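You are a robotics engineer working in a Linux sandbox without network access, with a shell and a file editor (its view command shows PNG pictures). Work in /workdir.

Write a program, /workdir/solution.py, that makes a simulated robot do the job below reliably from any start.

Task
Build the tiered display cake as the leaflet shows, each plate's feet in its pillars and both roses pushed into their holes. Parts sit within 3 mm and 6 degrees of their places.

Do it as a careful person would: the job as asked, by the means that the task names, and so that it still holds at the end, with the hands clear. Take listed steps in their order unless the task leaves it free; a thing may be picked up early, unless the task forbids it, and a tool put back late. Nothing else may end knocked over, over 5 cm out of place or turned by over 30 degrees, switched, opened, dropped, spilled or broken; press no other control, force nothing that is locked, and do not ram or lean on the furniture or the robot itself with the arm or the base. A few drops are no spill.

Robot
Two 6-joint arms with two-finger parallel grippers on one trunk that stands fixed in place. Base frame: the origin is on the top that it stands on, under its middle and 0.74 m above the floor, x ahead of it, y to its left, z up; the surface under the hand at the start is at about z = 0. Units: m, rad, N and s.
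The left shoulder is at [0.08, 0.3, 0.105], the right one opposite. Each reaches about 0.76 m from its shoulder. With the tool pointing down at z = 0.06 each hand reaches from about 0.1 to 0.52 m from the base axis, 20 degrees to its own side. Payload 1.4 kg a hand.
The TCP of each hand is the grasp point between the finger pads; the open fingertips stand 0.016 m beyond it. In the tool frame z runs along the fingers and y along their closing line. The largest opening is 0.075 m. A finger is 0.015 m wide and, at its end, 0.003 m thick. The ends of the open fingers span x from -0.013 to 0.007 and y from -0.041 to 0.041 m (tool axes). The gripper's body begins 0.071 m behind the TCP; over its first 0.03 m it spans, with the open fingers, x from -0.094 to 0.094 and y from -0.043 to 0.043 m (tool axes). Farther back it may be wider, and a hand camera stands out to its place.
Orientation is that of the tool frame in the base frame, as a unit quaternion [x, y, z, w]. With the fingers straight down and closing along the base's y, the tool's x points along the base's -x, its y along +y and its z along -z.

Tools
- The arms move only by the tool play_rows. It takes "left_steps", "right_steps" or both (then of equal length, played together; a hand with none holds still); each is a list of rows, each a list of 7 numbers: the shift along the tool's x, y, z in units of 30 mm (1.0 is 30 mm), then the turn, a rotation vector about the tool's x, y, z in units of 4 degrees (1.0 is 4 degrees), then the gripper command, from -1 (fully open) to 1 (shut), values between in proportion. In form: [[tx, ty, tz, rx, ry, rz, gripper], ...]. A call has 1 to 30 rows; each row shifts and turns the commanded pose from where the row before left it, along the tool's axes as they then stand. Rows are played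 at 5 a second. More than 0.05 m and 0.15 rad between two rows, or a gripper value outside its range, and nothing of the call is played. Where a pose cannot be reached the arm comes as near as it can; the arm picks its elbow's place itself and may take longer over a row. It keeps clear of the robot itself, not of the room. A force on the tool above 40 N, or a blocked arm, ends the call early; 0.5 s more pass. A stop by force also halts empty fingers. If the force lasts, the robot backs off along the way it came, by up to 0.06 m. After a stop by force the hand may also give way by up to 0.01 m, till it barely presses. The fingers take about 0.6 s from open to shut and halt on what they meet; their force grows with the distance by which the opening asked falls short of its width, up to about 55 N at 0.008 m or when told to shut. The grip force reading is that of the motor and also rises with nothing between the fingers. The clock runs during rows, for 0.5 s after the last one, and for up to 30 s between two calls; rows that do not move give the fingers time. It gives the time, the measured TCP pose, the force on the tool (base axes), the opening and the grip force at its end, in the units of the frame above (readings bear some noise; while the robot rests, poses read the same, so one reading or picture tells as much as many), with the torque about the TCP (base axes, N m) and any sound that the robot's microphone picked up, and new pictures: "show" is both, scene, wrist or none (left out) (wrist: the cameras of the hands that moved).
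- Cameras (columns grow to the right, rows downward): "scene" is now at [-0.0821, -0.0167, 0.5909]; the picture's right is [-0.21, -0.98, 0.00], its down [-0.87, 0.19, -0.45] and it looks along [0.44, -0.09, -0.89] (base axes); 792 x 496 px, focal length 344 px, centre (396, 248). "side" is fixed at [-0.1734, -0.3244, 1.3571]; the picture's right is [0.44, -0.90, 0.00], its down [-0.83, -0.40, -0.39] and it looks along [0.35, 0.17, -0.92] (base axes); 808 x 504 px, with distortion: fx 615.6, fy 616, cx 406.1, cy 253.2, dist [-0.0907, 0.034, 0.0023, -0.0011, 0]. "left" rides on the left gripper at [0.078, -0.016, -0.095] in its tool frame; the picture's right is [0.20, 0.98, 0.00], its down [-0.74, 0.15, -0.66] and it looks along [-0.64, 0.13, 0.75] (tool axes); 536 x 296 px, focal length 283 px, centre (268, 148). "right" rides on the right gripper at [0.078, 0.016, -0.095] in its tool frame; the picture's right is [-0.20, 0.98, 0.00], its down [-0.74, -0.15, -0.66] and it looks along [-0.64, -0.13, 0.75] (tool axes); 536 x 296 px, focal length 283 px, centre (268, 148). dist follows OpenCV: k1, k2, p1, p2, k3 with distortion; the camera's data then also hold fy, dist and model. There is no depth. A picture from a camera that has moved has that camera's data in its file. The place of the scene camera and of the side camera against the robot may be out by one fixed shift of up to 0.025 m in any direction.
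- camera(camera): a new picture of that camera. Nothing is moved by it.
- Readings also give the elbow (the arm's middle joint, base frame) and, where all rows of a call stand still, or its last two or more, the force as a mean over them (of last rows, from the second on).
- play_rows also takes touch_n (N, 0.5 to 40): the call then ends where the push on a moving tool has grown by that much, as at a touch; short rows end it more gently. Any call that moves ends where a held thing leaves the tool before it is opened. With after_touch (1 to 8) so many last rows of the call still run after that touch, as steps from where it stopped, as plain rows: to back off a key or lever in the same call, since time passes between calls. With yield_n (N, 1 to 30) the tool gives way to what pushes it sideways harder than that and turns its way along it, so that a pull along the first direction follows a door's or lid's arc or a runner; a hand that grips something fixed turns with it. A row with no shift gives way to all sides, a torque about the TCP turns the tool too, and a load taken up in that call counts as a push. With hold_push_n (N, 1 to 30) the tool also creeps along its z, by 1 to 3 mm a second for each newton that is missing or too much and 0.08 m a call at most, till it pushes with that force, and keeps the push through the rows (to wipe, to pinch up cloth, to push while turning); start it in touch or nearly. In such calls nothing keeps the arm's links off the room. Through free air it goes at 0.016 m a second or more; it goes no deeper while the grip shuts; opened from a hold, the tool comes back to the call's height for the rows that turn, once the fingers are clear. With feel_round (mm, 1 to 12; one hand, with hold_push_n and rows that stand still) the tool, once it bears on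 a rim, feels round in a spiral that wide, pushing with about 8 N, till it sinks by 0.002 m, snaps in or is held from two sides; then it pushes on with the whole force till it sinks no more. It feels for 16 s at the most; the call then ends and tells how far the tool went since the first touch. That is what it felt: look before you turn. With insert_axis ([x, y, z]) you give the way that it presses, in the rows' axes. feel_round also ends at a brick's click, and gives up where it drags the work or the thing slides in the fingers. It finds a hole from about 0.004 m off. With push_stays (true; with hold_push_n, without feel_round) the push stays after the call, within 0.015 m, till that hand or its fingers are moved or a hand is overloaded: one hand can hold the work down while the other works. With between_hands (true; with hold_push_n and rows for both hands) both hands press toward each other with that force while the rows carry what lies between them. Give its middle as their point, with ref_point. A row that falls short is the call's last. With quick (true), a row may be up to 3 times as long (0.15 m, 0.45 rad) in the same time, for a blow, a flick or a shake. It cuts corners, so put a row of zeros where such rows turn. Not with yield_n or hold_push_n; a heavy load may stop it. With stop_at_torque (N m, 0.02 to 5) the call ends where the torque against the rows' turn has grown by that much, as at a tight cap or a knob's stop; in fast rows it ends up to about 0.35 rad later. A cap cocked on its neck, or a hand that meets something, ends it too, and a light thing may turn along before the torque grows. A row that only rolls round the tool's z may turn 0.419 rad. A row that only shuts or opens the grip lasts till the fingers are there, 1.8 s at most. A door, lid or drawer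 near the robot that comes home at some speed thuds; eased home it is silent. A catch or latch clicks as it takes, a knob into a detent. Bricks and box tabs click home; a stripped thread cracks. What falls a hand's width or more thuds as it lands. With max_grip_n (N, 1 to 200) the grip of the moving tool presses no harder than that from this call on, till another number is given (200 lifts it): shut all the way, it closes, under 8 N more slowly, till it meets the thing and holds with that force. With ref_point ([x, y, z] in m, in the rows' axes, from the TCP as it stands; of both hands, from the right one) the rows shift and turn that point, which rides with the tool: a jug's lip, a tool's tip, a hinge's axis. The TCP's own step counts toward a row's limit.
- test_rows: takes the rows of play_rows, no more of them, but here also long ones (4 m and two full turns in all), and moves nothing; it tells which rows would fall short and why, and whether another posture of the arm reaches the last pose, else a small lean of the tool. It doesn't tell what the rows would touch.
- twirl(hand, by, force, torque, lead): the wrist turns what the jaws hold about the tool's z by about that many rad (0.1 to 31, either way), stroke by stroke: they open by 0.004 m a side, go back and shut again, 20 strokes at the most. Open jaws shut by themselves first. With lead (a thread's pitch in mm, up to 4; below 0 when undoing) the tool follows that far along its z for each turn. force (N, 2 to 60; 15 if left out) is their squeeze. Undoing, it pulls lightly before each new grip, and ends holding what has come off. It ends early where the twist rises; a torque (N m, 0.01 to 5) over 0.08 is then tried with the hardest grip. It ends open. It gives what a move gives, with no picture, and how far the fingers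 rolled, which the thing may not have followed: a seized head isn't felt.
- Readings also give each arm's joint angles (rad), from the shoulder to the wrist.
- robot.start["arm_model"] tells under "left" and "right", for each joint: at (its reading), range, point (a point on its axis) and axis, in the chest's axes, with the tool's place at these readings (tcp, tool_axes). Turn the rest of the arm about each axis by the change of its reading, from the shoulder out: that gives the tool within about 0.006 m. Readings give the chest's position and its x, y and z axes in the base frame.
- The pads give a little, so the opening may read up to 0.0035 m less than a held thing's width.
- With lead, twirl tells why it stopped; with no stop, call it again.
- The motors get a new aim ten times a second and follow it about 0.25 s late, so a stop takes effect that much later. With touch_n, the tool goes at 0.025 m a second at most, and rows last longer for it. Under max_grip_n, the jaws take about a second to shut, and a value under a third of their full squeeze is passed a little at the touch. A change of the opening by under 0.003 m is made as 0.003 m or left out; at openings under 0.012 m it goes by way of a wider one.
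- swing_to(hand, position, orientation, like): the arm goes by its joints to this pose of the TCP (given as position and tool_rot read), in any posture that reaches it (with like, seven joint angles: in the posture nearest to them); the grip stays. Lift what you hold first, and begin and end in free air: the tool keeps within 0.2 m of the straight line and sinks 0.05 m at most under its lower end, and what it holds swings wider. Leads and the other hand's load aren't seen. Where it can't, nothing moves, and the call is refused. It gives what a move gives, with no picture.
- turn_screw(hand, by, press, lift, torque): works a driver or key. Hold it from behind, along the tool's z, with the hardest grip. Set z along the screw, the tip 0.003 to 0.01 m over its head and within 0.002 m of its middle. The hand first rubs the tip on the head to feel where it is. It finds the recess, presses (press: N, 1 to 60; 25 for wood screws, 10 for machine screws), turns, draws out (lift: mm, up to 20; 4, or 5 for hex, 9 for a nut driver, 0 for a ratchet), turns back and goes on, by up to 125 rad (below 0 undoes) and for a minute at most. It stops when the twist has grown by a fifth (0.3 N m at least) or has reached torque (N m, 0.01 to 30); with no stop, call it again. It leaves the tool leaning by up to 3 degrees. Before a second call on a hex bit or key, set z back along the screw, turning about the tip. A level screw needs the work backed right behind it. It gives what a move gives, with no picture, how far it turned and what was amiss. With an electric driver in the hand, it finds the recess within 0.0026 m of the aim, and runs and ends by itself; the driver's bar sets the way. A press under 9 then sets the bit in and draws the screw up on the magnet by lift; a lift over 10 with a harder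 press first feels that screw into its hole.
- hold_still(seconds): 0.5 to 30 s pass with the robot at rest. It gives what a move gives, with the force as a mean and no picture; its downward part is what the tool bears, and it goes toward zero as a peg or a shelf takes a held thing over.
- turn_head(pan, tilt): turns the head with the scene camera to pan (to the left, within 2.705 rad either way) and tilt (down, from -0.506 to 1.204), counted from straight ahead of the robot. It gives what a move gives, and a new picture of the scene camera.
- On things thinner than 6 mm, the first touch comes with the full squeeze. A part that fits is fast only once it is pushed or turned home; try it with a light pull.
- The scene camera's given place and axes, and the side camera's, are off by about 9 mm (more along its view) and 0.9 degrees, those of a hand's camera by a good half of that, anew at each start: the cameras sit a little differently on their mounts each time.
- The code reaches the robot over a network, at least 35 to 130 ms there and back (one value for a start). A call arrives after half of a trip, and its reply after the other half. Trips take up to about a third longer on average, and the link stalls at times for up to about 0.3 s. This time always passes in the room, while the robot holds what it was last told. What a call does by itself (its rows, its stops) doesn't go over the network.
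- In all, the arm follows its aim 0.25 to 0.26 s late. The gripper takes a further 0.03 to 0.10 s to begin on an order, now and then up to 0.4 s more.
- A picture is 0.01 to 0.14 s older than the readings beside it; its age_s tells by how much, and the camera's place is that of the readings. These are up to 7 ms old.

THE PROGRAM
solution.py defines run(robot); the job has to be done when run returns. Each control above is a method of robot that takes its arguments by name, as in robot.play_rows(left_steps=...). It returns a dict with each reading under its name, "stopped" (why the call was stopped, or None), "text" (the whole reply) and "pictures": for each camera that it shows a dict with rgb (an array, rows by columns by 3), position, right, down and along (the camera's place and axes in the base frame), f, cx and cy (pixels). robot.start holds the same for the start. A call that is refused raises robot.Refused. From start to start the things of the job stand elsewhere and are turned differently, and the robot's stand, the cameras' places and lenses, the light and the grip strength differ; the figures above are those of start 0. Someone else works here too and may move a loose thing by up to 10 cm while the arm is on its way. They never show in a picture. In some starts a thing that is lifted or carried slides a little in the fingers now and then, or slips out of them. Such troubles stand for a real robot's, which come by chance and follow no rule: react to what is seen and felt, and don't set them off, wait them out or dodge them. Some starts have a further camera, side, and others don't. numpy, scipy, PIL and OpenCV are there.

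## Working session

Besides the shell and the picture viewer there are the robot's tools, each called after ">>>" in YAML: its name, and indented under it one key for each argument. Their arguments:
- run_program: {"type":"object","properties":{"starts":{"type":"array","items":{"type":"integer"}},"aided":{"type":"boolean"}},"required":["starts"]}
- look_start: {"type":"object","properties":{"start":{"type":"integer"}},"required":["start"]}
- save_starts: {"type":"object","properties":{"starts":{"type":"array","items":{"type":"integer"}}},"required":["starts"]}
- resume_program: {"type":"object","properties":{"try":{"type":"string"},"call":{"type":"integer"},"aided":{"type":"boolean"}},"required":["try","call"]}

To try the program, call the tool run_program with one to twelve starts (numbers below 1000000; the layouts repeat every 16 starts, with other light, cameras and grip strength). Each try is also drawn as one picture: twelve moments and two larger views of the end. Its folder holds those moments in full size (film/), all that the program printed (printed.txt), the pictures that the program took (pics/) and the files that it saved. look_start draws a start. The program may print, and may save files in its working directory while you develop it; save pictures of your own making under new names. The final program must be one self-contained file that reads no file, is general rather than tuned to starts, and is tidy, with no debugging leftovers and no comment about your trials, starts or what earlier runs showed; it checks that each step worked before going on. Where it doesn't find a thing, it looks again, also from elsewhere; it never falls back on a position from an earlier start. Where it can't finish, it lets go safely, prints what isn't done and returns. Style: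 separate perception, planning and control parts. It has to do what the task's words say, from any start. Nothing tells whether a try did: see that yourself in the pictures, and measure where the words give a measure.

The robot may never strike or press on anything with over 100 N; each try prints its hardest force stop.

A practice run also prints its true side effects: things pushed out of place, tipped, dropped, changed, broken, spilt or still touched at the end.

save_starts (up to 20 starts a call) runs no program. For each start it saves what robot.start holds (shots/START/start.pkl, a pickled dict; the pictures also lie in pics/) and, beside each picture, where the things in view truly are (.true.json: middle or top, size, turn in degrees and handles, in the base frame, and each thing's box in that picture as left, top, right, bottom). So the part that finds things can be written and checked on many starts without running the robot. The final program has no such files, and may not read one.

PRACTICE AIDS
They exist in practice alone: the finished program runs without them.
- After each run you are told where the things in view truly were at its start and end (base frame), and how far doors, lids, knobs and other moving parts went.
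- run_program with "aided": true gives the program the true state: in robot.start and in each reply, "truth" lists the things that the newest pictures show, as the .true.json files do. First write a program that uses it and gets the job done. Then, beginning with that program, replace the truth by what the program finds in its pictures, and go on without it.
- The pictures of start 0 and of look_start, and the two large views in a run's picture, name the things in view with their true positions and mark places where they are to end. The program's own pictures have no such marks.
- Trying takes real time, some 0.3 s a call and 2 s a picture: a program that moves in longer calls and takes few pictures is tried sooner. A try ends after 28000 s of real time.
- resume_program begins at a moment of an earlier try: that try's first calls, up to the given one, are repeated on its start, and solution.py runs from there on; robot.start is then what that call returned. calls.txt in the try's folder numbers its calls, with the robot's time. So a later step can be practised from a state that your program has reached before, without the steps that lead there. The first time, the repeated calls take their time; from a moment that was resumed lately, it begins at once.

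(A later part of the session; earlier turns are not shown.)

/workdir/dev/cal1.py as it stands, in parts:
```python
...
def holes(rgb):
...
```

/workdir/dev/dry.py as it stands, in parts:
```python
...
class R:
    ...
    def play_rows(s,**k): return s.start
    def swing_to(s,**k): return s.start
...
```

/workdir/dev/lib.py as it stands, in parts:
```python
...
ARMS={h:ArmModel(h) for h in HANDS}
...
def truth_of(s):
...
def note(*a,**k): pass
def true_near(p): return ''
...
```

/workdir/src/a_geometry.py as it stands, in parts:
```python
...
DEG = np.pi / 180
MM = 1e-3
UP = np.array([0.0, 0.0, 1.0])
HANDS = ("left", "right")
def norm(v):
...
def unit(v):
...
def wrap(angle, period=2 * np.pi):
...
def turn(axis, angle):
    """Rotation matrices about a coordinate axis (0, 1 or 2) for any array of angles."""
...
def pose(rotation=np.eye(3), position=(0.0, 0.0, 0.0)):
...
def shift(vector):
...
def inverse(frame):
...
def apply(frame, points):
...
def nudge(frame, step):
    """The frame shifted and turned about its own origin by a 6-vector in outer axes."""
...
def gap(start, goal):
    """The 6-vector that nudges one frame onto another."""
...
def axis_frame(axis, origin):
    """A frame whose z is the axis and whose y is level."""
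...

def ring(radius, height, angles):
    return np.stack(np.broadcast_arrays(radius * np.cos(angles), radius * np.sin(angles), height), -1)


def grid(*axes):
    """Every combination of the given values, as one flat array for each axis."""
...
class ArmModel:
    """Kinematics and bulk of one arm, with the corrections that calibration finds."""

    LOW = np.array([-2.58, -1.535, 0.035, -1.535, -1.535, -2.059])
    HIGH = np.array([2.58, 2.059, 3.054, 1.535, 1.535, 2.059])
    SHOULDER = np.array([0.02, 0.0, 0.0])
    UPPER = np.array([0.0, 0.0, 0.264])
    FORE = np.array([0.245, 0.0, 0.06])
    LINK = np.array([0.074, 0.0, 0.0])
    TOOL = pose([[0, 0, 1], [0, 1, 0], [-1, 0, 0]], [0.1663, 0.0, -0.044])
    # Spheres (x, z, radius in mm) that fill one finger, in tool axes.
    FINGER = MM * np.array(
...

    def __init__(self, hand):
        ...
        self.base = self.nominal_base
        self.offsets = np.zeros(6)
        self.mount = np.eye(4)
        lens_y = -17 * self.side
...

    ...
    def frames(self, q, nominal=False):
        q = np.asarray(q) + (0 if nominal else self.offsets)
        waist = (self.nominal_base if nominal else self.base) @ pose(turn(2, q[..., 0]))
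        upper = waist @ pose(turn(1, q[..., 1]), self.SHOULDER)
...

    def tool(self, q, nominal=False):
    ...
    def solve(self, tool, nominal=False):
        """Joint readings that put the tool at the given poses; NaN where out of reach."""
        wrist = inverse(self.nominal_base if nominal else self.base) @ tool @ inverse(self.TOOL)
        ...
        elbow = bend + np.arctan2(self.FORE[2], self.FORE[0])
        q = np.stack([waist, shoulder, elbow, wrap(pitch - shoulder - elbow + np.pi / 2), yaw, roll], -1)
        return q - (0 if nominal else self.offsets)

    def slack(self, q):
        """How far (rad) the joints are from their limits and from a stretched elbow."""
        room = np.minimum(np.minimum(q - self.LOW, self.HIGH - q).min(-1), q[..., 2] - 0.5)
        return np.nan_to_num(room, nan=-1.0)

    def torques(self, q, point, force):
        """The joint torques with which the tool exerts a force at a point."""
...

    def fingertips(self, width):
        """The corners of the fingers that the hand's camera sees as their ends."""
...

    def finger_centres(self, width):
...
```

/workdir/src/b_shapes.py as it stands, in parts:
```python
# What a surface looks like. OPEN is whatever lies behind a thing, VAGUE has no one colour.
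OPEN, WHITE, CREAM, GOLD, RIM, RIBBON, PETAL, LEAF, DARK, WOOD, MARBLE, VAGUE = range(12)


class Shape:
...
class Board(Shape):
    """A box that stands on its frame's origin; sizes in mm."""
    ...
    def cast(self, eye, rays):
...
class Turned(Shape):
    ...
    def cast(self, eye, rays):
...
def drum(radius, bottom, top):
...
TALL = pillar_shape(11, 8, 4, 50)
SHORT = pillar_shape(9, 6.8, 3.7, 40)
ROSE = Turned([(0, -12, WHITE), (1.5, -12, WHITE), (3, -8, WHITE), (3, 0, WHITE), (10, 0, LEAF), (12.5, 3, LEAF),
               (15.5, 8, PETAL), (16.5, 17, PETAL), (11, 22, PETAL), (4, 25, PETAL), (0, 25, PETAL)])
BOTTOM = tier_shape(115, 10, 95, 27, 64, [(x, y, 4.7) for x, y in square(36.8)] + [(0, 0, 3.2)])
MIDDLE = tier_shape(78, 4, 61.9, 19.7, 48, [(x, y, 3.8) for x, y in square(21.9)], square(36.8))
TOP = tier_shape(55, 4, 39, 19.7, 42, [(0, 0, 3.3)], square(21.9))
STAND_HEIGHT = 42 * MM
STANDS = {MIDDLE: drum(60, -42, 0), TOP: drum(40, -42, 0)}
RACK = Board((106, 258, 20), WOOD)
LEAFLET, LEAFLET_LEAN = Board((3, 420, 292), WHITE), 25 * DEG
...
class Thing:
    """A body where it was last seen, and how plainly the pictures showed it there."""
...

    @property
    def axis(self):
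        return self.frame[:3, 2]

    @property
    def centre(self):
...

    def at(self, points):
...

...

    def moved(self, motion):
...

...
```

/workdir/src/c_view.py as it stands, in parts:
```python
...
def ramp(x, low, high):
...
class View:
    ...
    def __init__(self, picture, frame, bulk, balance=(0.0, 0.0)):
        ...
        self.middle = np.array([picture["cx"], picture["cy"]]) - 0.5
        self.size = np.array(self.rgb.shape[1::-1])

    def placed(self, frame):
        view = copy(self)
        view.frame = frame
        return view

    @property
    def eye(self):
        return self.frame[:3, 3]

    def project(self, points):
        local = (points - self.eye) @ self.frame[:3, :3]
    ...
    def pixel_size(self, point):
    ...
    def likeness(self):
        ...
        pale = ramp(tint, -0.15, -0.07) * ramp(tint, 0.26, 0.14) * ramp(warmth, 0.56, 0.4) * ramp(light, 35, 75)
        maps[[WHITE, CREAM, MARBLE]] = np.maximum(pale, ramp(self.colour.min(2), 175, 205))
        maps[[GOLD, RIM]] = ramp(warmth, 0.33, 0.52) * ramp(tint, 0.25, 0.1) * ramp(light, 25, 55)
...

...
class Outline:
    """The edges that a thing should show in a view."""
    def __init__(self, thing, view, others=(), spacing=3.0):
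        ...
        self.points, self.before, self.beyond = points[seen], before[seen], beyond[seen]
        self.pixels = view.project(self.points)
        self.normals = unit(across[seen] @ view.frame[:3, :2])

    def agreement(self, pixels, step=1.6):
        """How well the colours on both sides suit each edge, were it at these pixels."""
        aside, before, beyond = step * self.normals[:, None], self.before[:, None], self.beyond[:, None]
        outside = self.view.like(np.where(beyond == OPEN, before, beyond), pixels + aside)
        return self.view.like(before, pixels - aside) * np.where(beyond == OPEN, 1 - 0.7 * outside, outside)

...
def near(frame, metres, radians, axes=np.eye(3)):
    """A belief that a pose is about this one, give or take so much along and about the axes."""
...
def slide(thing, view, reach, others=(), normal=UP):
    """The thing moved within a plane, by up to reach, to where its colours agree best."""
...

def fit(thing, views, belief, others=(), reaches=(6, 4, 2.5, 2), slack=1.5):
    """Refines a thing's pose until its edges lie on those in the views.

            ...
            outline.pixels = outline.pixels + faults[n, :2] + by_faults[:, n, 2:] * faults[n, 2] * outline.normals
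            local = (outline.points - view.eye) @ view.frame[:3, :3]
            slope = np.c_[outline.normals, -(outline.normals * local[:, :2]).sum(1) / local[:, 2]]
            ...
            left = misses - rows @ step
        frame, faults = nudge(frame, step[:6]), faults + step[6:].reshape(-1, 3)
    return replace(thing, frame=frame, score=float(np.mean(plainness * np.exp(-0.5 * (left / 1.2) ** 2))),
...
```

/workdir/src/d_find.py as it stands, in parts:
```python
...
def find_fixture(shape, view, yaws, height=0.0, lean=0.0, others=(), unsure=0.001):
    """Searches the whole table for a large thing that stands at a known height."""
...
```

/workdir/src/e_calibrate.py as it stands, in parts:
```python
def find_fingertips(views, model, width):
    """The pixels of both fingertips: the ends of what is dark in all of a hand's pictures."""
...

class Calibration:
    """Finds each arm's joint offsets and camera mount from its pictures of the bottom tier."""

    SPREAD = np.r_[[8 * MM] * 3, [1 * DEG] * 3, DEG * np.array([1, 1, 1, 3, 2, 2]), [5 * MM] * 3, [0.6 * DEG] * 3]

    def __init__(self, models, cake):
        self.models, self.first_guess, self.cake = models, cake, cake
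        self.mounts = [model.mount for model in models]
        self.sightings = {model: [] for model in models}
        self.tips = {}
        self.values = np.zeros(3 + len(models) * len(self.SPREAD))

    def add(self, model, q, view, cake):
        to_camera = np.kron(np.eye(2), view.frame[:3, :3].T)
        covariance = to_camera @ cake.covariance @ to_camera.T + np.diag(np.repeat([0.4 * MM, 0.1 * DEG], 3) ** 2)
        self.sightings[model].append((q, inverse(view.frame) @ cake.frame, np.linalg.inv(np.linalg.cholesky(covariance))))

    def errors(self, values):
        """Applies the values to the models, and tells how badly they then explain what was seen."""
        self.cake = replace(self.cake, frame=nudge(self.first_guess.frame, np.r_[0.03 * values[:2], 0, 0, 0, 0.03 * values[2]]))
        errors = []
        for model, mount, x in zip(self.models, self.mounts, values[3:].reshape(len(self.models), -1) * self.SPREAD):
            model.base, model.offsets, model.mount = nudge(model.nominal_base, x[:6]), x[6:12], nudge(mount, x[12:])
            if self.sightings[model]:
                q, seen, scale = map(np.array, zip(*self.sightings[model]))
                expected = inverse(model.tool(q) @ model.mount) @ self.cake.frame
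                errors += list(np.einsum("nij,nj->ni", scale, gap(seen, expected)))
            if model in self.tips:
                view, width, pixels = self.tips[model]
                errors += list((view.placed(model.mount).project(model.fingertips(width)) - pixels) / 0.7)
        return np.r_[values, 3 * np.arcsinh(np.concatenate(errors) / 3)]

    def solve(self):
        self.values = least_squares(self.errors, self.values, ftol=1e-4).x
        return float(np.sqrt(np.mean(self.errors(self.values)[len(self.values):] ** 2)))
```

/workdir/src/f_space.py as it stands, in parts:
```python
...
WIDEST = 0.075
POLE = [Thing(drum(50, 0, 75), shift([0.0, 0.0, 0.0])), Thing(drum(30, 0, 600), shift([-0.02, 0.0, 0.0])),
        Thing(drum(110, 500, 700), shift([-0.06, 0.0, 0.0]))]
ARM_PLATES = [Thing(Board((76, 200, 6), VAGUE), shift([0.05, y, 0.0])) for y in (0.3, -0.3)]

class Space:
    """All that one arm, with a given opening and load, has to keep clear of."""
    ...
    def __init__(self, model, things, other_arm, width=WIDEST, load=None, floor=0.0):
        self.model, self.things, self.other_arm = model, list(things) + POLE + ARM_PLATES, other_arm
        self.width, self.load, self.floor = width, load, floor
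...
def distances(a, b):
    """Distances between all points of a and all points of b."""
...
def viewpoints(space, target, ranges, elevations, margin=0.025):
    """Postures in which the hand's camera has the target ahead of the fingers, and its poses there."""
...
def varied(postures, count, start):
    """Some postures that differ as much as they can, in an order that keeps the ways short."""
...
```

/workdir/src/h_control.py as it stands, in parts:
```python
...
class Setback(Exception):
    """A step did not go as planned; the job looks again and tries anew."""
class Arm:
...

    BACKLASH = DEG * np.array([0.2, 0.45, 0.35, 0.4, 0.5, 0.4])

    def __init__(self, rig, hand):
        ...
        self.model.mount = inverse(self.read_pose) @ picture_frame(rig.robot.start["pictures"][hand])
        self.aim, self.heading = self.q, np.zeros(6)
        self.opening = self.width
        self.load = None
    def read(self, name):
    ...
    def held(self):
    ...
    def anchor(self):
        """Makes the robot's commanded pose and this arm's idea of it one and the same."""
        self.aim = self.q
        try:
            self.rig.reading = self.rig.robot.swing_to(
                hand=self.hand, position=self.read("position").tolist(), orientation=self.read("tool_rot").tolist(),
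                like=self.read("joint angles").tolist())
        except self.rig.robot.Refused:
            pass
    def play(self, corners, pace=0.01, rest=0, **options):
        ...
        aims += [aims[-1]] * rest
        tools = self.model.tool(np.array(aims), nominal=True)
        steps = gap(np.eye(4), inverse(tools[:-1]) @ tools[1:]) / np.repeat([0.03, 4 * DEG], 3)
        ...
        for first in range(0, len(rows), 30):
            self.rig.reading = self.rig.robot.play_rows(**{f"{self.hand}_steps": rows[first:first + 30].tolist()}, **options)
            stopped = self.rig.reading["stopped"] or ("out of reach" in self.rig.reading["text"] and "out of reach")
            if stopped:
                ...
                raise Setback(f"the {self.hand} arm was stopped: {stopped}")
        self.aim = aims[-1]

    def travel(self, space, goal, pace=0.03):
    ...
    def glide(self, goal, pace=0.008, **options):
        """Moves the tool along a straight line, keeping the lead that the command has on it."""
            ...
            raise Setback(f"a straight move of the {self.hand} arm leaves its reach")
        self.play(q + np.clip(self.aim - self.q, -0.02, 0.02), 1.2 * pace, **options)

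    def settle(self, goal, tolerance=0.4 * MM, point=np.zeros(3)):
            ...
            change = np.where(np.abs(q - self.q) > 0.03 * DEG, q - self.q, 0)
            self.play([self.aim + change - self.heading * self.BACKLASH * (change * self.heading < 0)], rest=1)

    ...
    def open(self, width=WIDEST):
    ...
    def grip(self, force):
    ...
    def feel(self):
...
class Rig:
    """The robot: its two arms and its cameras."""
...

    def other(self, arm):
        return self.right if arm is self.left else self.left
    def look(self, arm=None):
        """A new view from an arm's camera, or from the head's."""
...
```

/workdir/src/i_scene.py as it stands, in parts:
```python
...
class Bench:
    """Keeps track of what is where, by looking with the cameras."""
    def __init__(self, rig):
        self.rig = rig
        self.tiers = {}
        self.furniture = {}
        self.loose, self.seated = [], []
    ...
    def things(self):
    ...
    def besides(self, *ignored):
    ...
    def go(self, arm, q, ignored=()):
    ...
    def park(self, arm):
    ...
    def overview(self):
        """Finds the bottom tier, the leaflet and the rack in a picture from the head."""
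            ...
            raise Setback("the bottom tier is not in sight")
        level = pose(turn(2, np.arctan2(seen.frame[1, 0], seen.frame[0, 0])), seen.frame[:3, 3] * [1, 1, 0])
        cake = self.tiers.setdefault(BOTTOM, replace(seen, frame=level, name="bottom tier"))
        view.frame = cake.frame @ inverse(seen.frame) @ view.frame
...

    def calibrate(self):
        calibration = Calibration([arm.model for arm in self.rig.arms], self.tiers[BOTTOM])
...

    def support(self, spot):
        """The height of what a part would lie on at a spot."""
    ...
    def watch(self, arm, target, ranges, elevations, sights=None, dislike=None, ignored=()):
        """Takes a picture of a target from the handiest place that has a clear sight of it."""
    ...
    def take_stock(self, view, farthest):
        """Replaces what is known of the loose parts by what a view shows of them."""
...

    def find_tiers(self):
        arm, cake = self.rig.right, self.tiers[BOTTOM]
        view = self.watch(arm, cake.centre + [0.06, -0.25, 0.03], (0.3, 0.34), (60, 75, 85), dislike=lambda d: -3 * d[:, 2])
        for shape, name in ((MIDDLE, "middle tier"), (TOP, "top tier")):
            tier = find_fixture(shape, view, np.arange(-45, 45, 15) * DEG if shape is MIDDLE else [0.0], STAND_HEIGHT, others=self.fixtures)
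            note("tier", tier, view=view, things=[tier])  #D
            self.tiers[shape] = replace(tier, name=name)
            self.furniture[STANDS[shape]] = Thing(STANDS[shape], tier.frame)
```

```bash
cd /workdir && python3 - <<'E'
def sub(p,*pairs):
    s=open(p).read()
    for a,b in pairs:
        assert s.count(a)==1,(p,a,s.count(a)); s=s.replace(a,b)
    open(p,'w').write(s)
open('dev/ed.py','w').write('''def sub(p,*pairs):
    p='/workdir/'+p; s=open(p).read()
    for a,b in pairs:
        assert s.count(a)==1,(p,a,s.count(a)); s=s.replace(a,b)
    open(p,'w').write(s)
def span(p,a,b,new):
    p='/workdir/'+p; s=open(p).read(); i=s.index(a); j=s.index(b,i+1) if b else len(s); open(p,'w').write(s[:i]+new+s[j:])
''')
exec(open('dev/ed.py').read())
sub('src/a_geometry.py',
("        self.offsets = np.zeros(6)\n","        self.offsets, self.softness = np.zeros(6), np.ones(3)\n"),
("        q = np.asarray(q) + (0 if nominal else self.offsets)\n","        q = np.asarray(q)\n"),
('"""Joint readings that put','"""Joint angles that put'),
('''        q = np.stack([waist, shoulder, elbow, wrap(pitch - shoulder - elbow + np.pi / 2), yaw, roll], -1)
        return q - (0 if nominal else self.offsets)
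''','''        return np.stack([waist, shoulder, elbow, wrap(pitch - shoulder - elbow + np.pi / 2), yaw, roll], -1)
'''),
("        room = np.minimum(np.minimum(q - self.LOW, self.HIGH - q).min(-1), q[..., 2] - 0.5)\n","        q = q - self.offsets\n        room = np.minimum(np.minimum(q - self.LOW, self.HIGH - q).min(-1), q[..., 2] - 0.5)\n"),
("    def fingertips(self, width):",'''    def true_joints(self, motors):
        """Where the links are, given the motors' angles: they sag, and rest on one side of the gears' play."""
        weight = sum(self.torques(motors, apply(frame, np.array([centre]))[..., 0, :], -9.8 * mass * UP) * (np.arange(6) < joints)
                     for frame, (centre, mass, joints) in zip(self.frames(motors)[1:], self.MASSES))
        sag = weight * np.repeat(self.softness[:2] * [0.0008, 0.004], 3)
        play = 0.0025 * self.softness[2] * np.tanh(weight / [1e3, 0.3, 0.3, 0.05, 0.05, 0.05])
        return motors + self.offsets + sag + play

    def fingertips(self, width):'''),
("    # Spheres (x, z, radius","    # For each moving link: its centre of mass, its mass, and how many joints carry it.\n    MASSES = [((0, 0, 0.132), 1.4, 2), ((0.12, 0, 0.055), 1.0, 3), ((0.05, 0, 0.05), 0.45, 4), ((-0.03, 0, -0.11), 1.1, 6)]\n    # Spheres (x, z, radius"))
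span('src/e_calibrate.py','class Calibration',None,'''class Calibration:
    """Finds each arm's joint offsets and camera mount from its pictures of the tiers, which stand level."""

    SPREAD = np.r_[[8 * MM] * 3, [1 * DEG] * 3, DEG * np.array([1, 1, 1, 3, 2, 2]), [5 * MM] * 3, [0.6 * DEG] * 3, [0.4] * 3]

    def __init__(self, models):
        self.models, self.mounts = models, [model.mount for model in models]
        self.first_guesses, self.marks = {}, {}
        self.sightings = {model: [] for model in models}
        self.tips = {}
        self.values = np.zeros(len(models) * len(self.SPREAD))

    def mark(self, tier):
        self.first_guesses[tier.shape] = self.marks[tier.shape] = tier
        self.values = np.r_[self.values, 0, 0, 0]

    def add(self, model, motors, view, tier):
        to_camera = np.kron(np.eye(2), view.frame[:3, :3].T)
        covariance = to_camera @ tier.covariance @ to_camera.T + np.diag(np.repeat([0.4 * MM, 0.1 * DEG], 3) ** 2)
        self.sightings[model].append(
            (motors, tier.shape, inverse(view.frame) @ tier.frame, np.linalg.inv(np.linalg.cholesky(covariance))))

    def errors(self, values):
        """Applies the values to the models, and tells how badly they then explain what was seen."""
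        of_arms, of_marks = np.split(values, [len(self.models) * len(self.SPREAD)])
        for tier, (x, y, yaw) in zip(self.first_guesses.values(), 0.03 * of_marks.reshape(-1, 3)):
            self.marks[tier.shape] = replace(tier, frame=nudge(tier.frame, np.r_[x, y, 0, 0, 0, yaw]))
        errors = []
        for model, mount, x in zip(self.models, self.mounts, of_arms.reshape(len(self.models), -1) * self.SPREAD):
            model.base, model.mount = nudge(model.nominal_base, x[:6]), nudge(mount, x[12:18])
            model.offsets, model.softness = x[6:12], 1 + x[18:]
            if self.sightings[model]:
                motors, shapes, seen, scale = map(np.array, zip(*self.sightings[model]))
                cameras = model.tool(model.true_joints(motors)) @ model.mount
                expected = inverse(cameras) @ np.array([self.marks[shape].frame for shape in shapes])
                errors += list(np.einsum("nij,nj->ni", scale, gap(seen, expected)))
            if model in self.tips:
                view, width, pixels = self.tips[model]
                errors += list((view.placed(model.mount).project(model.fingertips(width)) - pixels) / 0.7)
        return np.r_[values, 3 * np.arcsinh(np.concatenate(errors) / 3)]

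    def solve(self):
        self.values = least_squares(self.errors, self.values, ftol=1e-3).x
        return float(np.sqrt(np.mean(self.errors(self.values)[len(self.values):] ** 2)))
''')
sub('src/f_space.py',
("        Thing(drum(110, 500, 700), shift([-0.06, 0.0, 0.0]))]","        Thing(drum(70, 0, 600), shift([-0.085, 0.0, 0.0])), Thing(drum(110, 500, 700), shift([-0.06, 0.0, 0.0]))]"),
("ARM_PLATES = [Thing(Board((76, 200, 6), VAGUE), shift([0.05, y, 0.0])) for y in (0.3, -0.3)]","ARM_FEET = [Thing(Board((76, 200, 70), VAGUE), shift([0.05, y, 0.0])) for y in (0.3, -0.3)]"),
("POLE + ARM_PLATES","POLE + ARM_FEET"))
open('src/g_plan.py','w').write('''

@dataclass(frozen=True, eq=False)
class Hold:
    """A way to hold a part, at any azimuth round its axis."""
    tool: np.ndarray    # the tool's pose in the part's frame
    back: np.ndarray    # the way by which the open hand leaves, in tool axes
    dislike: float = 0.0
    can_seat: bool = True


def grip_width(shape):
    return 4 * MM if shape in STANDS else 2 * shape.radius


def axis_holds(height, pad, leans, dislike=0.0, can_seat=True):
    """Holds across a small part's axis. At lean 0 the fingers point down along it."""
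    return [Hold(pose(turn(1, np.pi - lean * DEG), UP * height) @ shift(-MM * np.array(pad)), -0.035 * UP, dislike, can_seat)
            for lean in leans]


def rim_holds(shape):
    """Holds on a plate's rim, with the fingers as far in as the cake allows."""
    holds = []
    for bearing, flip, pitch in zip(*grid(DEG * np.array([-60, -45, -30, 0, 30, 60, 75, 90]), [1, -1], [0, 3 * DEG])):
        inward = np.array([np.sin(bearing), 0, np.cos(bearing)])
        centres = np.arange(0.03, 0.1, 0.2 * MM)[:, None] * inward
        clear = (distances(centres[:, ::2], ArmModel.FINGER[:, :2]) - ArmModel.FINGER[:, 2]).min(1) > shape.profile[3, 0] + 2 * MM
        plate = pose(turn(0, -flip * pitch)) @ pose(turn(0, -flip * np.pi / 2), centres[clear][0]) @ shift(-2 * MM * UP)
        holds.append(Hold(inverse(plate), -0.028 * inward, 20 * pitch + 1.5 * (-0.6 < bearing < 1.1)))
    return holds


def holds_for(shape):
    if shape in STANDS:
        return rim_holds(shape)
    leans = np.arange(-170, 181, 10)
    if shape is ROSE:
        return axis_holds(11 * MM, (-1, 0, 4), leans)
    depth, across = 17.5 - shape.radius / MM, leans[np.abs(np.sin(leans * DEG)) > 0.7]
    return (axis_holds(shape.top - 5 * MM, (0, 0, max(7, depth)), leans)
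            + axis_holds((shape.top - 4 * MM) / 2, (-2, 0, depth), across, 0.5)
            + axis_holds(2 * MM, (-1, 0, depth), across, 1.5, can_seat=False))


@dataclass
class Move:
    """A planned pose of a hand, reached along a straight line from a posture a little way off."""
    cost: float
    hand: str
    tool: np.ndarray
    away: np.ndarray
    opening: float = WIDEST
    offer: np.ndarray = None    # in a handover, the pose of the hand that gives

    def before(self, share=1.0):
        return shift(share * self.away) @ self.tool


def cheapest(moves):
    return min((move for move in moves if move and move.cost < 1e3), key=lambda move: move.cost, default=None)


def cramp(room):
    """A cost for having only this share of the gap that is wanted."""
    return np.where(room > -0.2, 6 * (1 - np.minimum(room, 1)) ** 2, np.inf)


def stretch(model, q):
    slack = model.slack(q)
    return np.where(slack > 0.04, 2 * ramp(slack, 0.2, 0.04), np.inf)


def strain(space, tools, away, shares=(0.0, 0.35, 1.0)):
    """A cost for working at each tool pose and on the line away from it: 0 if roomy, infinite if impossible."""
    q = np.array([space.model.solve(shift(share * away) @ tools) for share in shares])
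    cost = stretch(space.model, q).max(0)
    room = np.ones(cost.shape)
    for postures in q:
        hopeful = np.isfinite(cost + cramp(room))
        room[hopeful] = np.minimum(room[hopeful], space.room(postures[hopeful]))
    return cost + cramp(room)


STIFFNESS = np.array([80.0, 80.0, 80.0, 10.0, 10.0, 10.0])


def yielding(model, q, point, force):
    """How far the soft joints give way when the tool exerts a force at a point."""
    return model.torques(q, point, force) / STIFFNESS


def other_hand(hand):
    return HANDS[1 - HANDS.index(hand)]


class Delivery:
    """Works out how a part gets to its seat: which hand takes it how, and whether it changes hands."""

    HANDOVER = 4.0

    def __init__(self, shape, seat, space_for):
        """space_for(hand, width, load, ignored) gives what a hand has to keep clear of."""
        self.shape, self.seat, self.space_for = shape, seat, space_for
        self.is_tier, self.width, self.holds = shape in STANDS, grip_width(shape), holds_for(shape)
        self.symmetries = pose(turn(2, np.arange(0, 360, 90 if self.is_tier else 10) * DEG))
        azimuths = pose(turn(2, np.arange(0, 360, 2 if self.is_tier else 10) * DEG))
        self.grasps = np.array([azimuths @ hold.tool for hold in self.holds])
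        self.backs = np.array([[hold.back] * len(azimuths) for hold in self.holds])
        self.dislikes = np.array([[hold.dislike] for hold in self.holds])
        self.direct = {}
        for hand in HANDS:
            cost = self.seating_costs(hand, seat @ self.grasps)
            cost[[not hold.can_seat for hold in self.holds]] = np.inf
            self.direct[hand] = np.tile(cost.reshape(len(cost), len(self.symmetries), -1).min(1), len(self.symmetries))

    def seating_costs(self, hand, tools):
        space = self.space_for(hand, self.width + 8 * MM)
        cost = strain(space, tools, 0.035 * UP)
        if self.shape is ROSE:
            q = np.nan_to_num(space.model.solve(tools))
            pushing = yielding(space.model, q, self.seat[:3, 3], -20 * UP)
            cost += 10 * norm(pushing) + 3 * ramp(space.model.slack(q + pushing), 0.05, -0.05)
        return cost

    def prospects(self, hand, surcharge=0.0):
        """For each grasp by a hand, what the rest of the way to the seat would cost."""
        passed_on = min(self.direct[other_hand(hand)].min(), self.HANDOVER + self.direct[hand].min())
        return self.dislikes + np.minimum(self.direct[hand], passed_on + self.HANDOVER + surcharge)

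    def seating(self, hand, load):
        """The best way round to bring the part, held as it is, down into its seat."""
        tools = self.seat @ self.symmetries @ inverse(load.frame)
        cost = self.seating_costs(hand, tools)
        return cheapest([Move(cost.min(), hand, tools[cost.argmin()], 0.035 * UP, self.width + 8 * MM)])

    def onward(self, hand, load):
        """The next move for a part in a hand: into the seat, or over to the other hand."""
        direct = self.seating(hand, load)
        if direct and direct.cost < self.HANDOVER + 2 + self.direct[other_hand(hand)].min():
            return direct
        return cheapest([direct, self.handover(hand, load)])

    def picking(self, part):
        """The best grasp on the part where it lies, with the rest of its way in mind."""
        frame = part.frame if self.is_tier else axis_frame(part.axis, part.frame[:3, 3])
        tools, options = frame @ self.grasps, []
        if self.is_tier:
            away, slant = (tools[..., :3, :3] @ self.backs[..., None])[..., 0], np.zeros(tools.shape[:2])
        else:
            away, down, askew = 0.04 * unit(UP - tools[..., :3, 2]), -tools[..., 2, 2], np.abs(tools[..., 2, 1])
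            slant = np.where((down > 0.2) & (askew < 0.36), 5 * askew + 1 - down, np.inf)
        for hand in HANDS:
            for spare, penalty in ((16 * MM, 0.0), (7 * MM, 1.5)):
                cost, sound = slant + penalty, np.isfinite(slant)
                cost[sound] += strain(self.space_for(hand, self.width + spare, ignored=[part]), tools[sound], away[sound])
                total = cost + self.prospects(hand)
                options += [(total[h, a], cost[h, a], hand, h, a, spare) for h, a in enumerate(total.argmin(1))]
        chosen = None
        for hoped, cost, hand, h, a, spare in sorted(options)[:12]:
            if hoped > (chosen.cost - 1 if chosen else 1e3):
                break
            onward = self.onward(hand, Thing(self.shape, inverse(self.grasps[h, a])))
            if onward:
                cost += onward.cost + self.holds[h].dislike
                chosen = cheapest([chosen, Move(cost, hand, tools[h, a], away[h, a], self.width + spare)])
        return chosen

    def second_grasps(self, giver, taker, load, opening, count=40):
        """The grasps that best leave room for the hand that already holds the part, and their costs."""
        hand_parts = giver.group > 3
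        radii, wanted = giver.radii[hand_parts], np.where(giver.group[hand_parts] == 5, 2.5 * MM, 10 * MM)

        def spheres(model, width):
            return np.concatenate([model.links[-1][:, :3], model.finger_centres(width)])

        tools = (load.frame @ self.grasps).reshape(-1, 4, 4)
        cost = self.prospects(HANDS[taker.side < 0], 3.0).ravel() + 3 * ramp(tools[:, 2, 2], -0.3, 0.5)
        hopeful = np.argsort(cost + np.random.default_rng(0).random(len(cost)))[:900]
        tools, backs, room = tools[hopeful], self.backs.reshape(-1, 3)[hopeful], np.ones(len(hopeful))
        for given, taken, share in ((self.width, opening, 0), (opening, self.width, 0), (self.width, opening, 0.4)):
            apart = distances(apply(tools @ shift(share * backs), spheres(taker, taken)), spheres(giver, given))
            room = np.minimum(room, ((apart - radii - radii[:, None]) / (wanted + wanted[:, None])).min((1, 2)))
        cost = cost[hopeful] + cramp(room)
        best_ones = np.argsort(cost + np.random.default_rng(1).random(len(cost)))[:count]
        return tools[best_ones], backs[best_ones], cost[best_ones]

    def handover(self, hand, load):
        """Where a hand best offers the part, and how the other hand takes it there."""
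        opening = self.width + 14 * MM
        giving, taking = self.space_for(hand, self.width, load), self.space_for(other_hand(hand), opening)
        grasps, backs, grasp_costs = self.second_grasps(giving.model, taking.model, load, opening)
        random, count = np.random.default_rng(0), 12000
        places = random.uniform([0.17, -0.3, 0.1], [0.45, 0.2, 0.33], (count, 3))
        turns = turn(2, random.uniform(-np.pi, np.pi, count)) if self.is_tier else Rotation.random(count, random).as_matrix()
        offers = pose(turns, places) @ inverse(load.frame)
        over_cake = ramp(norm((places - self.seat[:3, 3])[:, :2]), 0.17 + self.shape.radius, 0.1)
        cost = stretch(giving.model, giving.model.solve(offers)) + 5 * (places[:, 2] - 0.1) + 1.5 * over_cake
        offers, cost = offers[np.isfinite(cost)], cost[np.isfinite(cost)]
        cost = cost[:, None] + grasp_costs + stretch(taking.model, taking.model.solve(offers[:, None] @ grasps))
        o, g = np.unravel_index(np.argsort(cost, axis=None)[:min(600, np.isfinite(cost).sum())], cost.shape)
        offers, tools, cost = offers[o], offers[o] @ grasps[g], cost[o, g]
        away = (tools[:, :3, :3] @ backs[g, :, None])[..., 0]
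        cost += strain(taking, tools, away, (0, 1.3)) + strain(giving, offers, offers[:, :3, :3] @ leaving(load), (0, 1.3))
        moves = []
        for n in np.argsort(cost)[:min(30, np.isfinite(cost).sum())]:
            a, b = (space.model.spheres(space.model.solve(tool[n]), opening) for space, tool in ((giving, offers), (taking, tools)))
            radii, arm_parts = giving.model.radii, giving.model.group < 4
            apart = (distances(a, b) - radii - radii[:, None])[arm_parts | arm_parts[:, None]].min()
            moves.append(Move(cost[n] + cramp(apart / 0.02 - 0.7), other_hand(hand), tools[n], away[n], opening, offers[n]))
        return cheapest(moves)


def leaving(load):
    """The way, in tool axes, by which an opened hand gets clear of what it held."""
    return -0.028 * unit(load.frame[:3, 3] * [1, 0, 1]) if load.shape in STANDS else -0.035 * UP
''')
E
cat >> dev/lib.py <<'E'
def layout(s):
    T=truth_of(s); th={}; loose=[]
    for t in T:
        c=np.array(t['centre']); n=t['name']
        if 'tier' in n:
            sh={'b':BOTTOM,'m':MIDDLE,'t':TOP}[n[0]]; th[sh]=Thing(sh,shift([c[0],c[1],0 if sh is BOTTOM else STAND_HEIGHT]),n)
            if sh in STANDS: th[STANDS[sh]]=Thing(STANDS[sh],th[sh].frame)
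        elif n=='leaflet':
            f=pose(turn(2,(t['yaw']+90)*DEG)@turn(1,LEAFLET_LEAN),c); th[LEAFLET]=Thing(LEAFLET,f@shift(-LEAFLET.middle))
        elif 'pillar' in n or 'rose' in n:
            sh=ROSE if 'rose' in n else TALL if 'tall' in n else SHORT; ti=t['tilt']*DEG
            loose.append(Thing(sh,axis_frame(ring(np.sin(ti),np.cos(ti),(t['yaw']-90)*DEG),c)@shift(-sh.middle),n.replace('sugar ','')))
    th[RACK]=Thing(RACK,shift(th[BOTTOM].frame[:3,3]+[0,.285,0]))
    return th,loose
E
cat > dev/plantest.py <<'E'
exec(open('/workdir/dev/lib.py').read())
def lean(T): return np.degrees(np.arccos(-T[2,2]))
for s in map(int,sys.argv[2:]):
    th,loose=layout(s); things=list(th.values())+loose; B=th[BOTTOM].frame; M=B@shift(UP*(BOTTOM.top+TALL.top)); T=M@shift(UP*(MIDDLE.top+SHORT.top))
    steps=[('pink rose',B@shift(BOTTOM.holes[4]))]+[('tall pillar',B@shift(BOTTOM.holes[i])) for i in (3,0,2,1)]+[('middle cake tier',M)]+[('short pillar',M@shift(MIDDLE.holes[i])) for i in (3,0,2,1)]+[('top cake tier',T),('red rose',T@shift(TOP.holes[0]))]
    print('layout',s,B[1,3])
    for name,seat in steps:
        part=next((p for p in things if p.name==name),None)
        if not part: print('  missing',name); continue
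        things.remove(part); t=time.process_time()
        if sys.argv[1] in name+'*':
            sf=lambda hand,width,load=None,ignored=(): Space(ARMS[hand],things,None,width,load)
            D=Delivery(part.shape,seat,sf); m=D.picking(part); out='  %-12s %s '%(name[:12],part.centre[:2]); f=part.frame
            if m: out+='pick %s %.1f lean %.0f'%(m.hand,m.cost,lean(m.tool))+(' az %.0f b %.0f'%(np.degrees(np.arctan2(m.tool[1,2],m.tool[0,2])),np.degrees(np.arctan2(*(inverse(m.tool)@f)[[0,2],3])))if D.is_tier else '')
            for k in range(4):
                if not m: out+=' FAIL'; break
                load=Thing(part.shape,inverse(m.tool)@f); m=D.onward(m.hand,load)
                if m and m.offer is None: out+=' | seat %s %.1f lean %.0f'%(m.hand,m.cost,lean(m.tool)); break
                if m: f=m.offer@load.frame; out+=' | over %.1f at %s'%(m.cost,f[:3,3].round(2))+(' b %.0f'%np.degrees(np.arctan2(*(inverse(m.tool)@f)[[0,2],3]))if D.is_tier else '')
            print(out,'%.1fs'%(time.process_time()-t))
        things.append(Thing(part.shape,seat))
E
python3 dev/plantest.py '*' 0 5 10
```

```text
layout 0 -0.15
  pink rose    [ 0.467 -0.037] pick left 6.7 lean 40 | seat left 5.6 lean 40 0.3s
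  tall pillar  [0.188 0.064] pick right 0.0 lean 10 | seat right 0.0 lean 10 0.7s
  tall pillar  [0.113 0.194] pick right 0.1 lean 20 | seat right 0.0 lean 20 0.5s
  tall pillar  [0.445 0.234] pick left 0.2 lean 40 | seat left 0.0 lean 40 0.5s
  tall pillar  [0.214 0.11 ] pick right 0.0 lean 10 | seat right 0.0 lean 10 0.7s
  middle cake  [ 0.29 -0.4 ] pick left 3.9 lean 87 az -92 b 90 | seat left 0.0 lean 87 1.9s
  short pillar [ 0.136 -0.097] pick right 0.3 lean 21 | seat right 0.0 lean 70 0.4s
  short pillar [0.217 0.174] pick left 0.5 lean 1 | seat left 0.0 lean 90 0.5s
  short pillar [ 0.495 -0.13 ] pick right 3.8 lean 16 | seat right 0.0 lean 80 0.4s
  short pillar [0.412 0.027] pick left 0.2 lean 9 | seat left 0.0 lean 100 0.5s
  top cake tie [ 0.455 -0.405] pick right 4.4 lean 87 az 42 b 90 | seat right 0.3 lean 87 2.1s
  red rose     [0.439 0.167] pick left 5.7 lean 10 | over 5.7 at [0.3  0.06 0.1 ] | seat right 3.3 lean 90 2.3s
layout 5 -0.25
  pink rose    [0.203 0.239] pick right 7.2 lean 50 | seat right 6.7 lean 50 0.4s
  tall pillar  [0.197 0.114] pick right 0.0 lean 10 | seat right 0.0 lean 10 0.6s
  tall pillar  [0.127 0.128] pick right 0.0 lean 10 | seat right 0.0 lean 10 0.6s
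  tall pillar  [ 0.194 -0.085] pick right 0.0 lean 10 | seat right 0.0 lean 10 0.6s
  tall pillar  [0.451 0.115] pick left 0.2 lean 40 | seat left 0.0 lean 40 0.5s
  middle cake  [ 0.29 -0.5 ] pick right 2.8 lean 87 az -2 b 90 | over 0.1 at [0.34 0.08 0.11] b 75 | seat left 0.0 lean 90 2.7s
  short pillar [ 0.139 -0.032] pick right 0.5 lean 1 | seat right 0.0 lean 90 0.4s
  short pillar [ 0.422 -0.072] pick right 1.8 lean 1 | seat right 0.0 lean 90 0.2s
  short pillar [0.413 0.014] pick left 0.2 lean 9 | seat left 0.0 lean 100 0.3s
  short pillar [ 0.244 -0.021]  FAIL 0.3s
  top cake tie [ 0.455 -0.505] pick right 10.5 lean 87 az -82 b 90 | seat right 0.6 lean 87 1.7s
  red rose     [ 0.472 -0.411] pick right 7.7 lean 50 | seat right 7.2 lean 50 0.2s
layout 10 -0.05
  pink rose    [0.42  0.166] pick left 5.7 lean 40 | seat left 5.5 lean 40 0.3s
  tall pillar  [0.103 0.061] pick right 0.0 lean 10 | seat right 0.0 lean 10 0.4s
  tall pillar  [0.408 0.108] pick left 0.1 lean 21 | seat left 0.0 lean 70 0.3s
  tall pillar  [0.247 0.08 ] pick left 2.0 lean 31 | seat left 0.0 lean 60 0.5s
  tall pillar  [0.398 0.38 ] pick left 0.1 lean 20 | seat left 0.0 lean 20 0.5s
  middle cake  [ 0.29 -0.3 ] pick left 3.9 lean 87 az -94 b 90 | seat left 0.0 lean 87 1.5s
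  short pillar [0.154 0.433] pick left 0.1 lean 11 | seat left 0.0 lean 80 0.3s
  short pillar [0.203 0.266] pick left 0.0 lean 1 | seat left 0.0 lean 90 0.4s
  short pillar [0.231 0.144] pick left 0.0 lean 1 | seat left 0.0 lean 90 0.4s
  short pillar [0.316 0.41 ] pick left 0.0 lean 1 | seat left 0.0 lean 90 0.4s
  top cake tie [ 0.455 -0.305] pick right 2.5 lean 87 az 44 b 75 | seat right 0.1 lean 87 2.2s
  red rose     [0.175 0.161] pick right 6.1 lean 10 | over 6.1 at [0.44 0.11 0.1 ] | seat left 3.4 lean 90 1.5s
```

```bash
cd /workdir && python3 - <<'E'
exec(open('dev/ed.py').read())
sub('src/h_control.py',
('''        self.aim, self.heading = self.q, np.zeros(6)
''','''        self.motors = self.command = self.read_motors()
        self.heading, self.lag = np.zeros(6), np.zeros(6)
'''),
("    BACKLASH = DEG * np.array([0.2, 0.45, 0.35, 0.4, 0.5, 0.4])\n","    FRICTION = DEG * np.array([0.2, 0.45, 0.35, 0.4, 0.5, 0.4])\n    WAIST_PLAY = np.array([0.002, 0, 0, 0, 0, 0])\n"),
("self.BACKLASH","self.FRICTION"),
('''    @property
    def q(self):
        q = self.model.solve(self.read_pose, nominal=True)
        return q if np.isfinite(q).all() else self.model.joints(self.read("joint angles"))
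''','''    def read_motors(self):
        q = self.model.solve(self.read_pose, nominal=True)
        return q if np.isfinite(q).all() else self.model.joints(self.read("joint angles"))

    def follow(self):
        """Takes in a new reading. No weight loads the waist, so it trails its motor by the gears' play."""
        motors = self.read_motors()
        self.lag, self.motors = np.clip(self.lag + self.motors - motors, -self.WAIST_PLAY, self.WAIST_PLAY), motors

    @property
    def q(self):
        return self.model.true_joints(self.motors + self.lag)

    @property
    def aim(self):
        return self.command + self.model.offsets
'''),
('''        self.aim = self.q
        try:
            self.rig.reading = self.rig.robot.swing_to(
                hand=self.hand, position=self.read("position").tolist(), orientation=self.read("tool_rot").tolist(),
                like=self.read("joint angles").tolist())
''','''        self.command = self.motors
        try:
            self.rig.take(self.rig.robot.swing_to(
                hand=self.hand, position=self.read("position").tolist(), orientation=self.read("tool_rot").tolist(),
                like=self.read("joint angles").tolist()))
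'''),
("self.model.tool(np.array(aims), nominal=True)","self.model.tool(aims - self.model.offsets, nominal=True)"),
('''            self.rig.reading = self.rig.robot.play_rows(**{f"{self.hand}_steps": rows[first:first + 30].tolist()}, **options)
''','''            self.rig.take(self.rig.robot.play_rows(**{f"{self.hand}_steps": rows[first:first + 30].tolist()}, **options))
'''),
("        self.aim = aims[-1]\n","        self.command = aims[-1] - self.model.offsets\n"),
("np.clip(self.aim - self.q, -0.02, 0.02)","self.aim - self.q"),
('''    def other(self, arm):''','''    def take(self, reading):
        self.reading = reading
        for arm in self.arms:
            arm.follow()

    def arm(self, hand):
        return self.arms[HANDS.index(hand)]

    def other(self, arm):'''))
sub('src/c_view.py',
('''        self.size = np.array(self.rgb.shape[1::-1])

    def placed(self, frame):
        view = copy(self)
        view.frame = frame
        return view
''','''        self.size = np.array(self.rgb.shape[1::-1])
        self.slack = 1 * MM

    def placed(self, frame, slack=1 * MM):
        """The same picture from a corrected camera pose; slack is how far it may still misplace things."""
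        view = copy(self)
        view.frame, view.slack = frame, slack
        return view

    def trusted(self):
        return self.placed(self.frame, 0.02 * MM)
'''),
('''        self.pixels = view.project(self.points)
''','''        self.pixels = view.project(self.points)
        self.stands_out = np.ones(len(self.points))
        rays, pale = unit(self.points - view.eye), np.isin(self.before, PALE)
        for other in others:
            ahead = pale & (norm(np.cross(other.centre - view.eye, rays)) < other.shape.reach)
            if ahead.any():
                self.stands_out[ahead] *= ~np.isin(other.cast(view.eye, rays[ahead])[1], PALE)
'''),
("1 - 0.7 * outside, outside)","1 - 0.7 * outside * self.stands_out[:, None], outside)"),
("maps[[WHITE, CREAM, MARBLE]]","maps[PALE]"))
span('src/c_view.py','def fit(',"            local = (outline.points",'''def fit(thing, views, belief, others=(), reaches=(6, 4, 2.5, 2)):
    """Refines a thing's pose until its edges lie on those in the views.

    belief gives the scaled errors of a pose by what was known before. Each view may have faults: a shift,
    a widened outline and a wrong scale. The result's score tells how plainly the views show the thing there.
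    """
    frame, faults = thing.frame, np.zeros((len(views), 4))
    firmness = 1 / np.ravel([[view.slack / view.pixel_size(thing.centre)] * 2 + [0.1, 0.1 * MM / thing.shape.reach]
                             for view in views])
    for reach in reaches:
        rows, misses, plainness = [np.zeros((0, 6 + faults.size))], [[]], [[]]
        for n, view in enumerate(views):
            outline = Outline(replace(thing, frame=frame), view, others)
            if not len(outline.points):
                continue
            by_faults = np.zeros((len(outline.points),) + faults.shape)
            by_faults[:, n] = np.c_[outline.normals, outline.beyond == OPEN,
                                    ((outline.pixels - outline.pixels.mean(0)) * outline.normals).sum(1)]
            outline.pixels = outline.pixels + (by_faults[:, n] @ faults[n])[:, None] * outline.normals
''')
sub('src/c_view.py',("step[6:].reshape(-1, 3)","step[6:].reshape(faults.shape)"),
("        self.slack = 1 * MM\n","        self.slack = 0.02 * MM\n"),
('''    def placed(self, frame, slack=1 * MM):''','''    def placed(self, frame, slack=0.02 * MM):'''),
('''    def trusted(self):
        return self.placed(self.frame, 0.02 * MM)
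''','''    def doubted(self, slack=1 * MM):
        return self.placed(self.frame, slack)
'''))
sub('src/b_shapes.py',("VAGUE = range(12)\n","VAGUE = range(12)\nPALE = [WHITE, CREAM, MARBLE]\n"))
span('src/i_scene.py','    def calibrate(self):','    def support(','''    def survey(self, arm, shape, count, ranges):
        """Calibrates an arm by pictures of a tier from many sides."""
        calibration, views, good = self.calibration, [], 0
        postures, _ = viewpoints(self.space(arm), self.tiers[shape].at(UP * shape.top), ranges, (25, 40, 55, 70, 85), 0.04)
        for q in varied(postures[arm.model.slack(postures) > 0.15], count, arm.q):
            self.go(arm, q)
            views.append(self.rig.look(arm))
            others = self.besides(self.tiers[shape])
            guess = slide(self.tiers[shape], views[-1], 0.06 if len(calibration.sightings[arm.model]) < 3 else 0.02, others)
            seen = fit(guess, views[-1:], near(guess.frame, 0.02, 0.06), others, (12, 8, 5, 3, 2))
            if seen.score > 0.55:
                calibration.add(arm.model, arm.motors + arm.lag, views[-1], seen)
                tips = find_fingertips(views, arm.model, arm.width) if len(views) > 4 else None
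                if tips is not None:
                    calibration.tips[arm.model] = views[-1], arm.width, tips
                misfit, good = calibration.solve(), good + 1
                self.tiers.update(calibration.marks)
            note("cal", arm.hand, guess.score, seen.score, good and misfit, view=views[-1], things=[seen])  #D
        if good < count / 2 or misfit > 2.5:
            raise Setback(f"the {arm.hand} camera's pictures of the {self.tiers[shape].name} do not agree")

    def calibrate(self):
        self.calibration.mark(self.tiers[BOTTOM])
        for arm in self.rig.arms:
            self.park(self.rig.other(arm))
            self.survey(arm, BOTTOM, 10, (0.2, 0.26, 0.32))
        self.find_tiers()
        note("calibrated", self.calibration.values, list(self.tiers.values()))  #D

''')
span('src/i_scene.py','    def find_tiers(self):',None,'''    def find_tiers(self):
        arm, cake = self.rig.right, self.tiers[BOTTOM]
        view = self.watch(arm, cake.centre + [0.06, -0.25, 0.03], (0.3, 0.34), (60, 75, 85), dislike=lambda d: -3 * d[:, 2])
        for shape, name in ((MIDDLE, "middle tier"), (TOP, "top tier")):
            tier = find_fixture(shape, view, np.arange(-45, 45, 15) * DEG if shape is MIDDLE else [0.0], STAND_HEIGHT, others=self.fixtures)
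            note("tier", tier, view=view, things=[tier])  #D
            self.tiers[shape] = replace(tier, name=name, frame=levelled(tier.frame, STAND_HEIGHT))
            self.calibration.mark(self.tiers[shape])
        for shape in STANDS:
            self.survey(arm, shape, 3, (0.18, 0.23))
        for shape, stand in STANDS.items():
            self.furniture[stand] = Thing(stand, self.tiers[shape].frame)
''')
sub('src/i_scene.py',('''        level = pose(turn(2, np.arctan2(seen.frame[1, 0], seen.frame[0, 0])), seen.frame[:3, 3] * [1, 1, 0])
''',''),("frame=level,","frame=levelled(seen.frame, 0.0),"),("        self.tiers = {}\n","        self.calibration = Calibration([arm.model for arm in rig.arms])\n        self.tiers = {}\n"))
sub('src/a_geometry.py',("def ring(",'''def levelled(frame, height):
    return pose(turn(2, np.arctan2(frame[1, 0], frame[0, 0])), [*frame[:2, 3], height])


def ring('''))
E
cat > dev/x5.py <<'E'

def setup(robot):
    rig=Rig(robot); b=Bench(rig)
    for arm in rig.arms: arm.anchor()
    b.overview()
    for arm in rig.arms: b.park(arm)
    b.calibrate(); b.park(rig.right)
    v=b.overview(); b.take_stock(v,1.0)
    b.floor=0
    return rig,b
def run(robot):
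    rig,b=setup(robot)
    sf=lambda hand,width,load=None,ignored=(): b.space(rig.arm(hand),ignored,True,width=width,load=load,floor=0)
    for shape in (MIDDLE,TOP):
        part=b.tiers[shape]; seat=b.tiers[BOTTOM].frame@shift(UP*(.114 if shape is MIDDLE else .202))
        D=Delivery(shape,seat,sf); m=D.picking(part); arm=rig.arm(m.hand); obs=rig.other(arm); note(m.hand,m.cost,m.tool)
        b.park(obs); arm.open(m.opening); b.go(arm,arm.model.solve(shift(UP*.012)@m.before())); arm.reach(m.before())
        v=rig.look(arm); p=fit(part,[v],near(part.frame,.003,.015),b.besides(part)); note('hover',p,gap(part.frame,p.frame),view=v,things=[p],others=b.besides(part))
        m.tool=p.frame@inverse(part.frame)@m.tool
        arm.reach(m.before()); f0=arm.feel(); m0=arm.read('moment'); arm.reach(m.tool); note('at',gap(arm.tool,m.tool),arm.feel()-f0)
        w=arm.grip(200); note('grip',w,arm.read('grasp_force'),gap(arm.tool,m.tool))
        del b.tiers[shape]; arm.load=p.moved(inverse(arm.tool))
        for h in (0,.01,.02,.03,.05,.1):
            arm.glide(shift(UP*h)@m.tool,.004,rest=1); f=arm.feel()-f0
            v=rig.look(arm); t=fit(arm.held,[v],near(arm.held.frame,.004,.1),b.things,(12,8,5,3,2)); note('lifted',h,f,arm.read('moment')-m0,arm.held,t,true_near(t.centre),arm.width,view=v,things=[t])
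            arm.load=t.moved(inverse(arm.tool))
        try:
          for el in ((0,),(-12,),(25,)):
            v=b.watch(obs,arm.held.frame[:3,3],(.17,.2,.24,.3),el); t=fit(arm.held,[v],near(arm.held.frame,.004,.05),b.things); note('seen',t,true_near(t.centre),view=v,things=[t])
        except Setback as e: note(e)
        b.park(obs)
        arm.reach(shift(UP*.012)@p.frame@inverse(arm.load.frame)); arm.glide(p.frame@inverse(arm.load.frame),.003); arm.reach(m.tool); arm.open(m.opening); arm.glide(m.before()); b.tiers[shape]=part
        v=rig.look(arm); note('back',true_near(part.centre),view=v,things=[p]); b.park(arm)
E
python3 dev/build.py dev/x5.py
```

```text
1552 lines
```

>>> run_program:
  starts: [10]
  aided: true

```text
start 10: the program ran to its end; ended at 190 s after 78 calls; force stops 0; side effects: none; picture: runs/012_start10/film.png
truly, at the start (base frame, m): middle cake tier middle [0.29, -0.3, 0.063], turned -90.0 degrees; top cake tier middle [0.455, -0.305, 0.06], turned -90.0 degrees; tall pillar middle [0.103, 0.061, 0.032], turned -42.0 degrees; short pillar middle [0.154, 0.433, 0.009], turned 15.0 degrees; tall pillar middle [0.408, 0.108, 0.011], turned -92.0 degrees; short pillar middle [0.203, 0.266, 0.009], turned 4.0 degrees; tall pillar middle [0.247, 0.08, 0.011], turned 126.0 degrees; short pillar middle [0.231, 0.144, 0.009], turned -39.0 degrees; tall pillar middle [0.398, 0.38, 0.032], turned -130.0 degrees; short pillar middle [0.316, 0.41, 0.009], turned -170.0 degrees; pink sugar rose middle [0.42, 0.166, 0.019], turned 85.0 degrees; red sugar rose middle [0.175, 0.161, 0.019], turned 126.0 degrees; leaflet middle [0.561, 0.204, 0.133], turned -89.0 degrees; bottom cake tier middle [0.31, -0.05, 0.032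], turned -90.0 degrees
truly, at the end (base frame, m): middle cake tier middle [0.29, -0.3, 0.063], turned -90.0 degrees; top cake tier middle [0.455, -0.305, 0.06], turned -90.0 degrees; tall pillar middle [0.103, 0.061, 0.032], turned -42.0 degrees; short pillar middle [0.154, 0.433, 0.009], turned 15.0 degrees; tall pillar middle [0.408, 0.108, 0.011], turned -92.0 degrees; short pillar middle [0.203, 0.266, 0.009], turned 4.0 degrees; tall pillar middle [0.247, 0.08, 0.011], turned 126.0 degrees; short pillar middle [0.231, 0.144, 0.009], turned -39.0 degrees; tall pillar middle [0.398, 0.38, 0.032], turned -130.0 degrees; short pillar middle [0.316, 0.41, 0.009], turned -170.0 degrees; pink sugar rose middle [0.42, 0.166, 0.019], turned 85.0 degrees; red sugar rose middle [0.175, 0.161, 0.019], turned 126.0 degrees; bottom cake tier middle [0.31, -0.05, 0.032], turned -90.0 degrees
; note('at',gap(arm.tool,m.tool),arm.feel()-f0)
    ~~~~~~~~~^^^^^^^^^^^^
  File "solution.py", line 1288, in reach
    self.settle(goal, **settling)
    ~~~~~~~~~~~^^^^^^^^^^^^^^^^^^
  File "solution.py", line 1284, in settle
    self.play([self.aim + change - self.heading * self.FRICTION * (change * self.heading < 0)], rest=1)
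    ~~~~~~~~~^^^^^^^^^^^^^^^^^^^^^^^^^^^^^^^^^^^^^^^^^^^^^^^^^^^^^^^^^^^^^^^^^^^^^^^^^^^^^^^^^^^^^^^^^^
  File "solution.py", line 1253, in play
    raise Setback(f"the {self.hand} arm was stopped: {stopped}")
<run_path>.Setback: the left arm was stopped: out of reach
```

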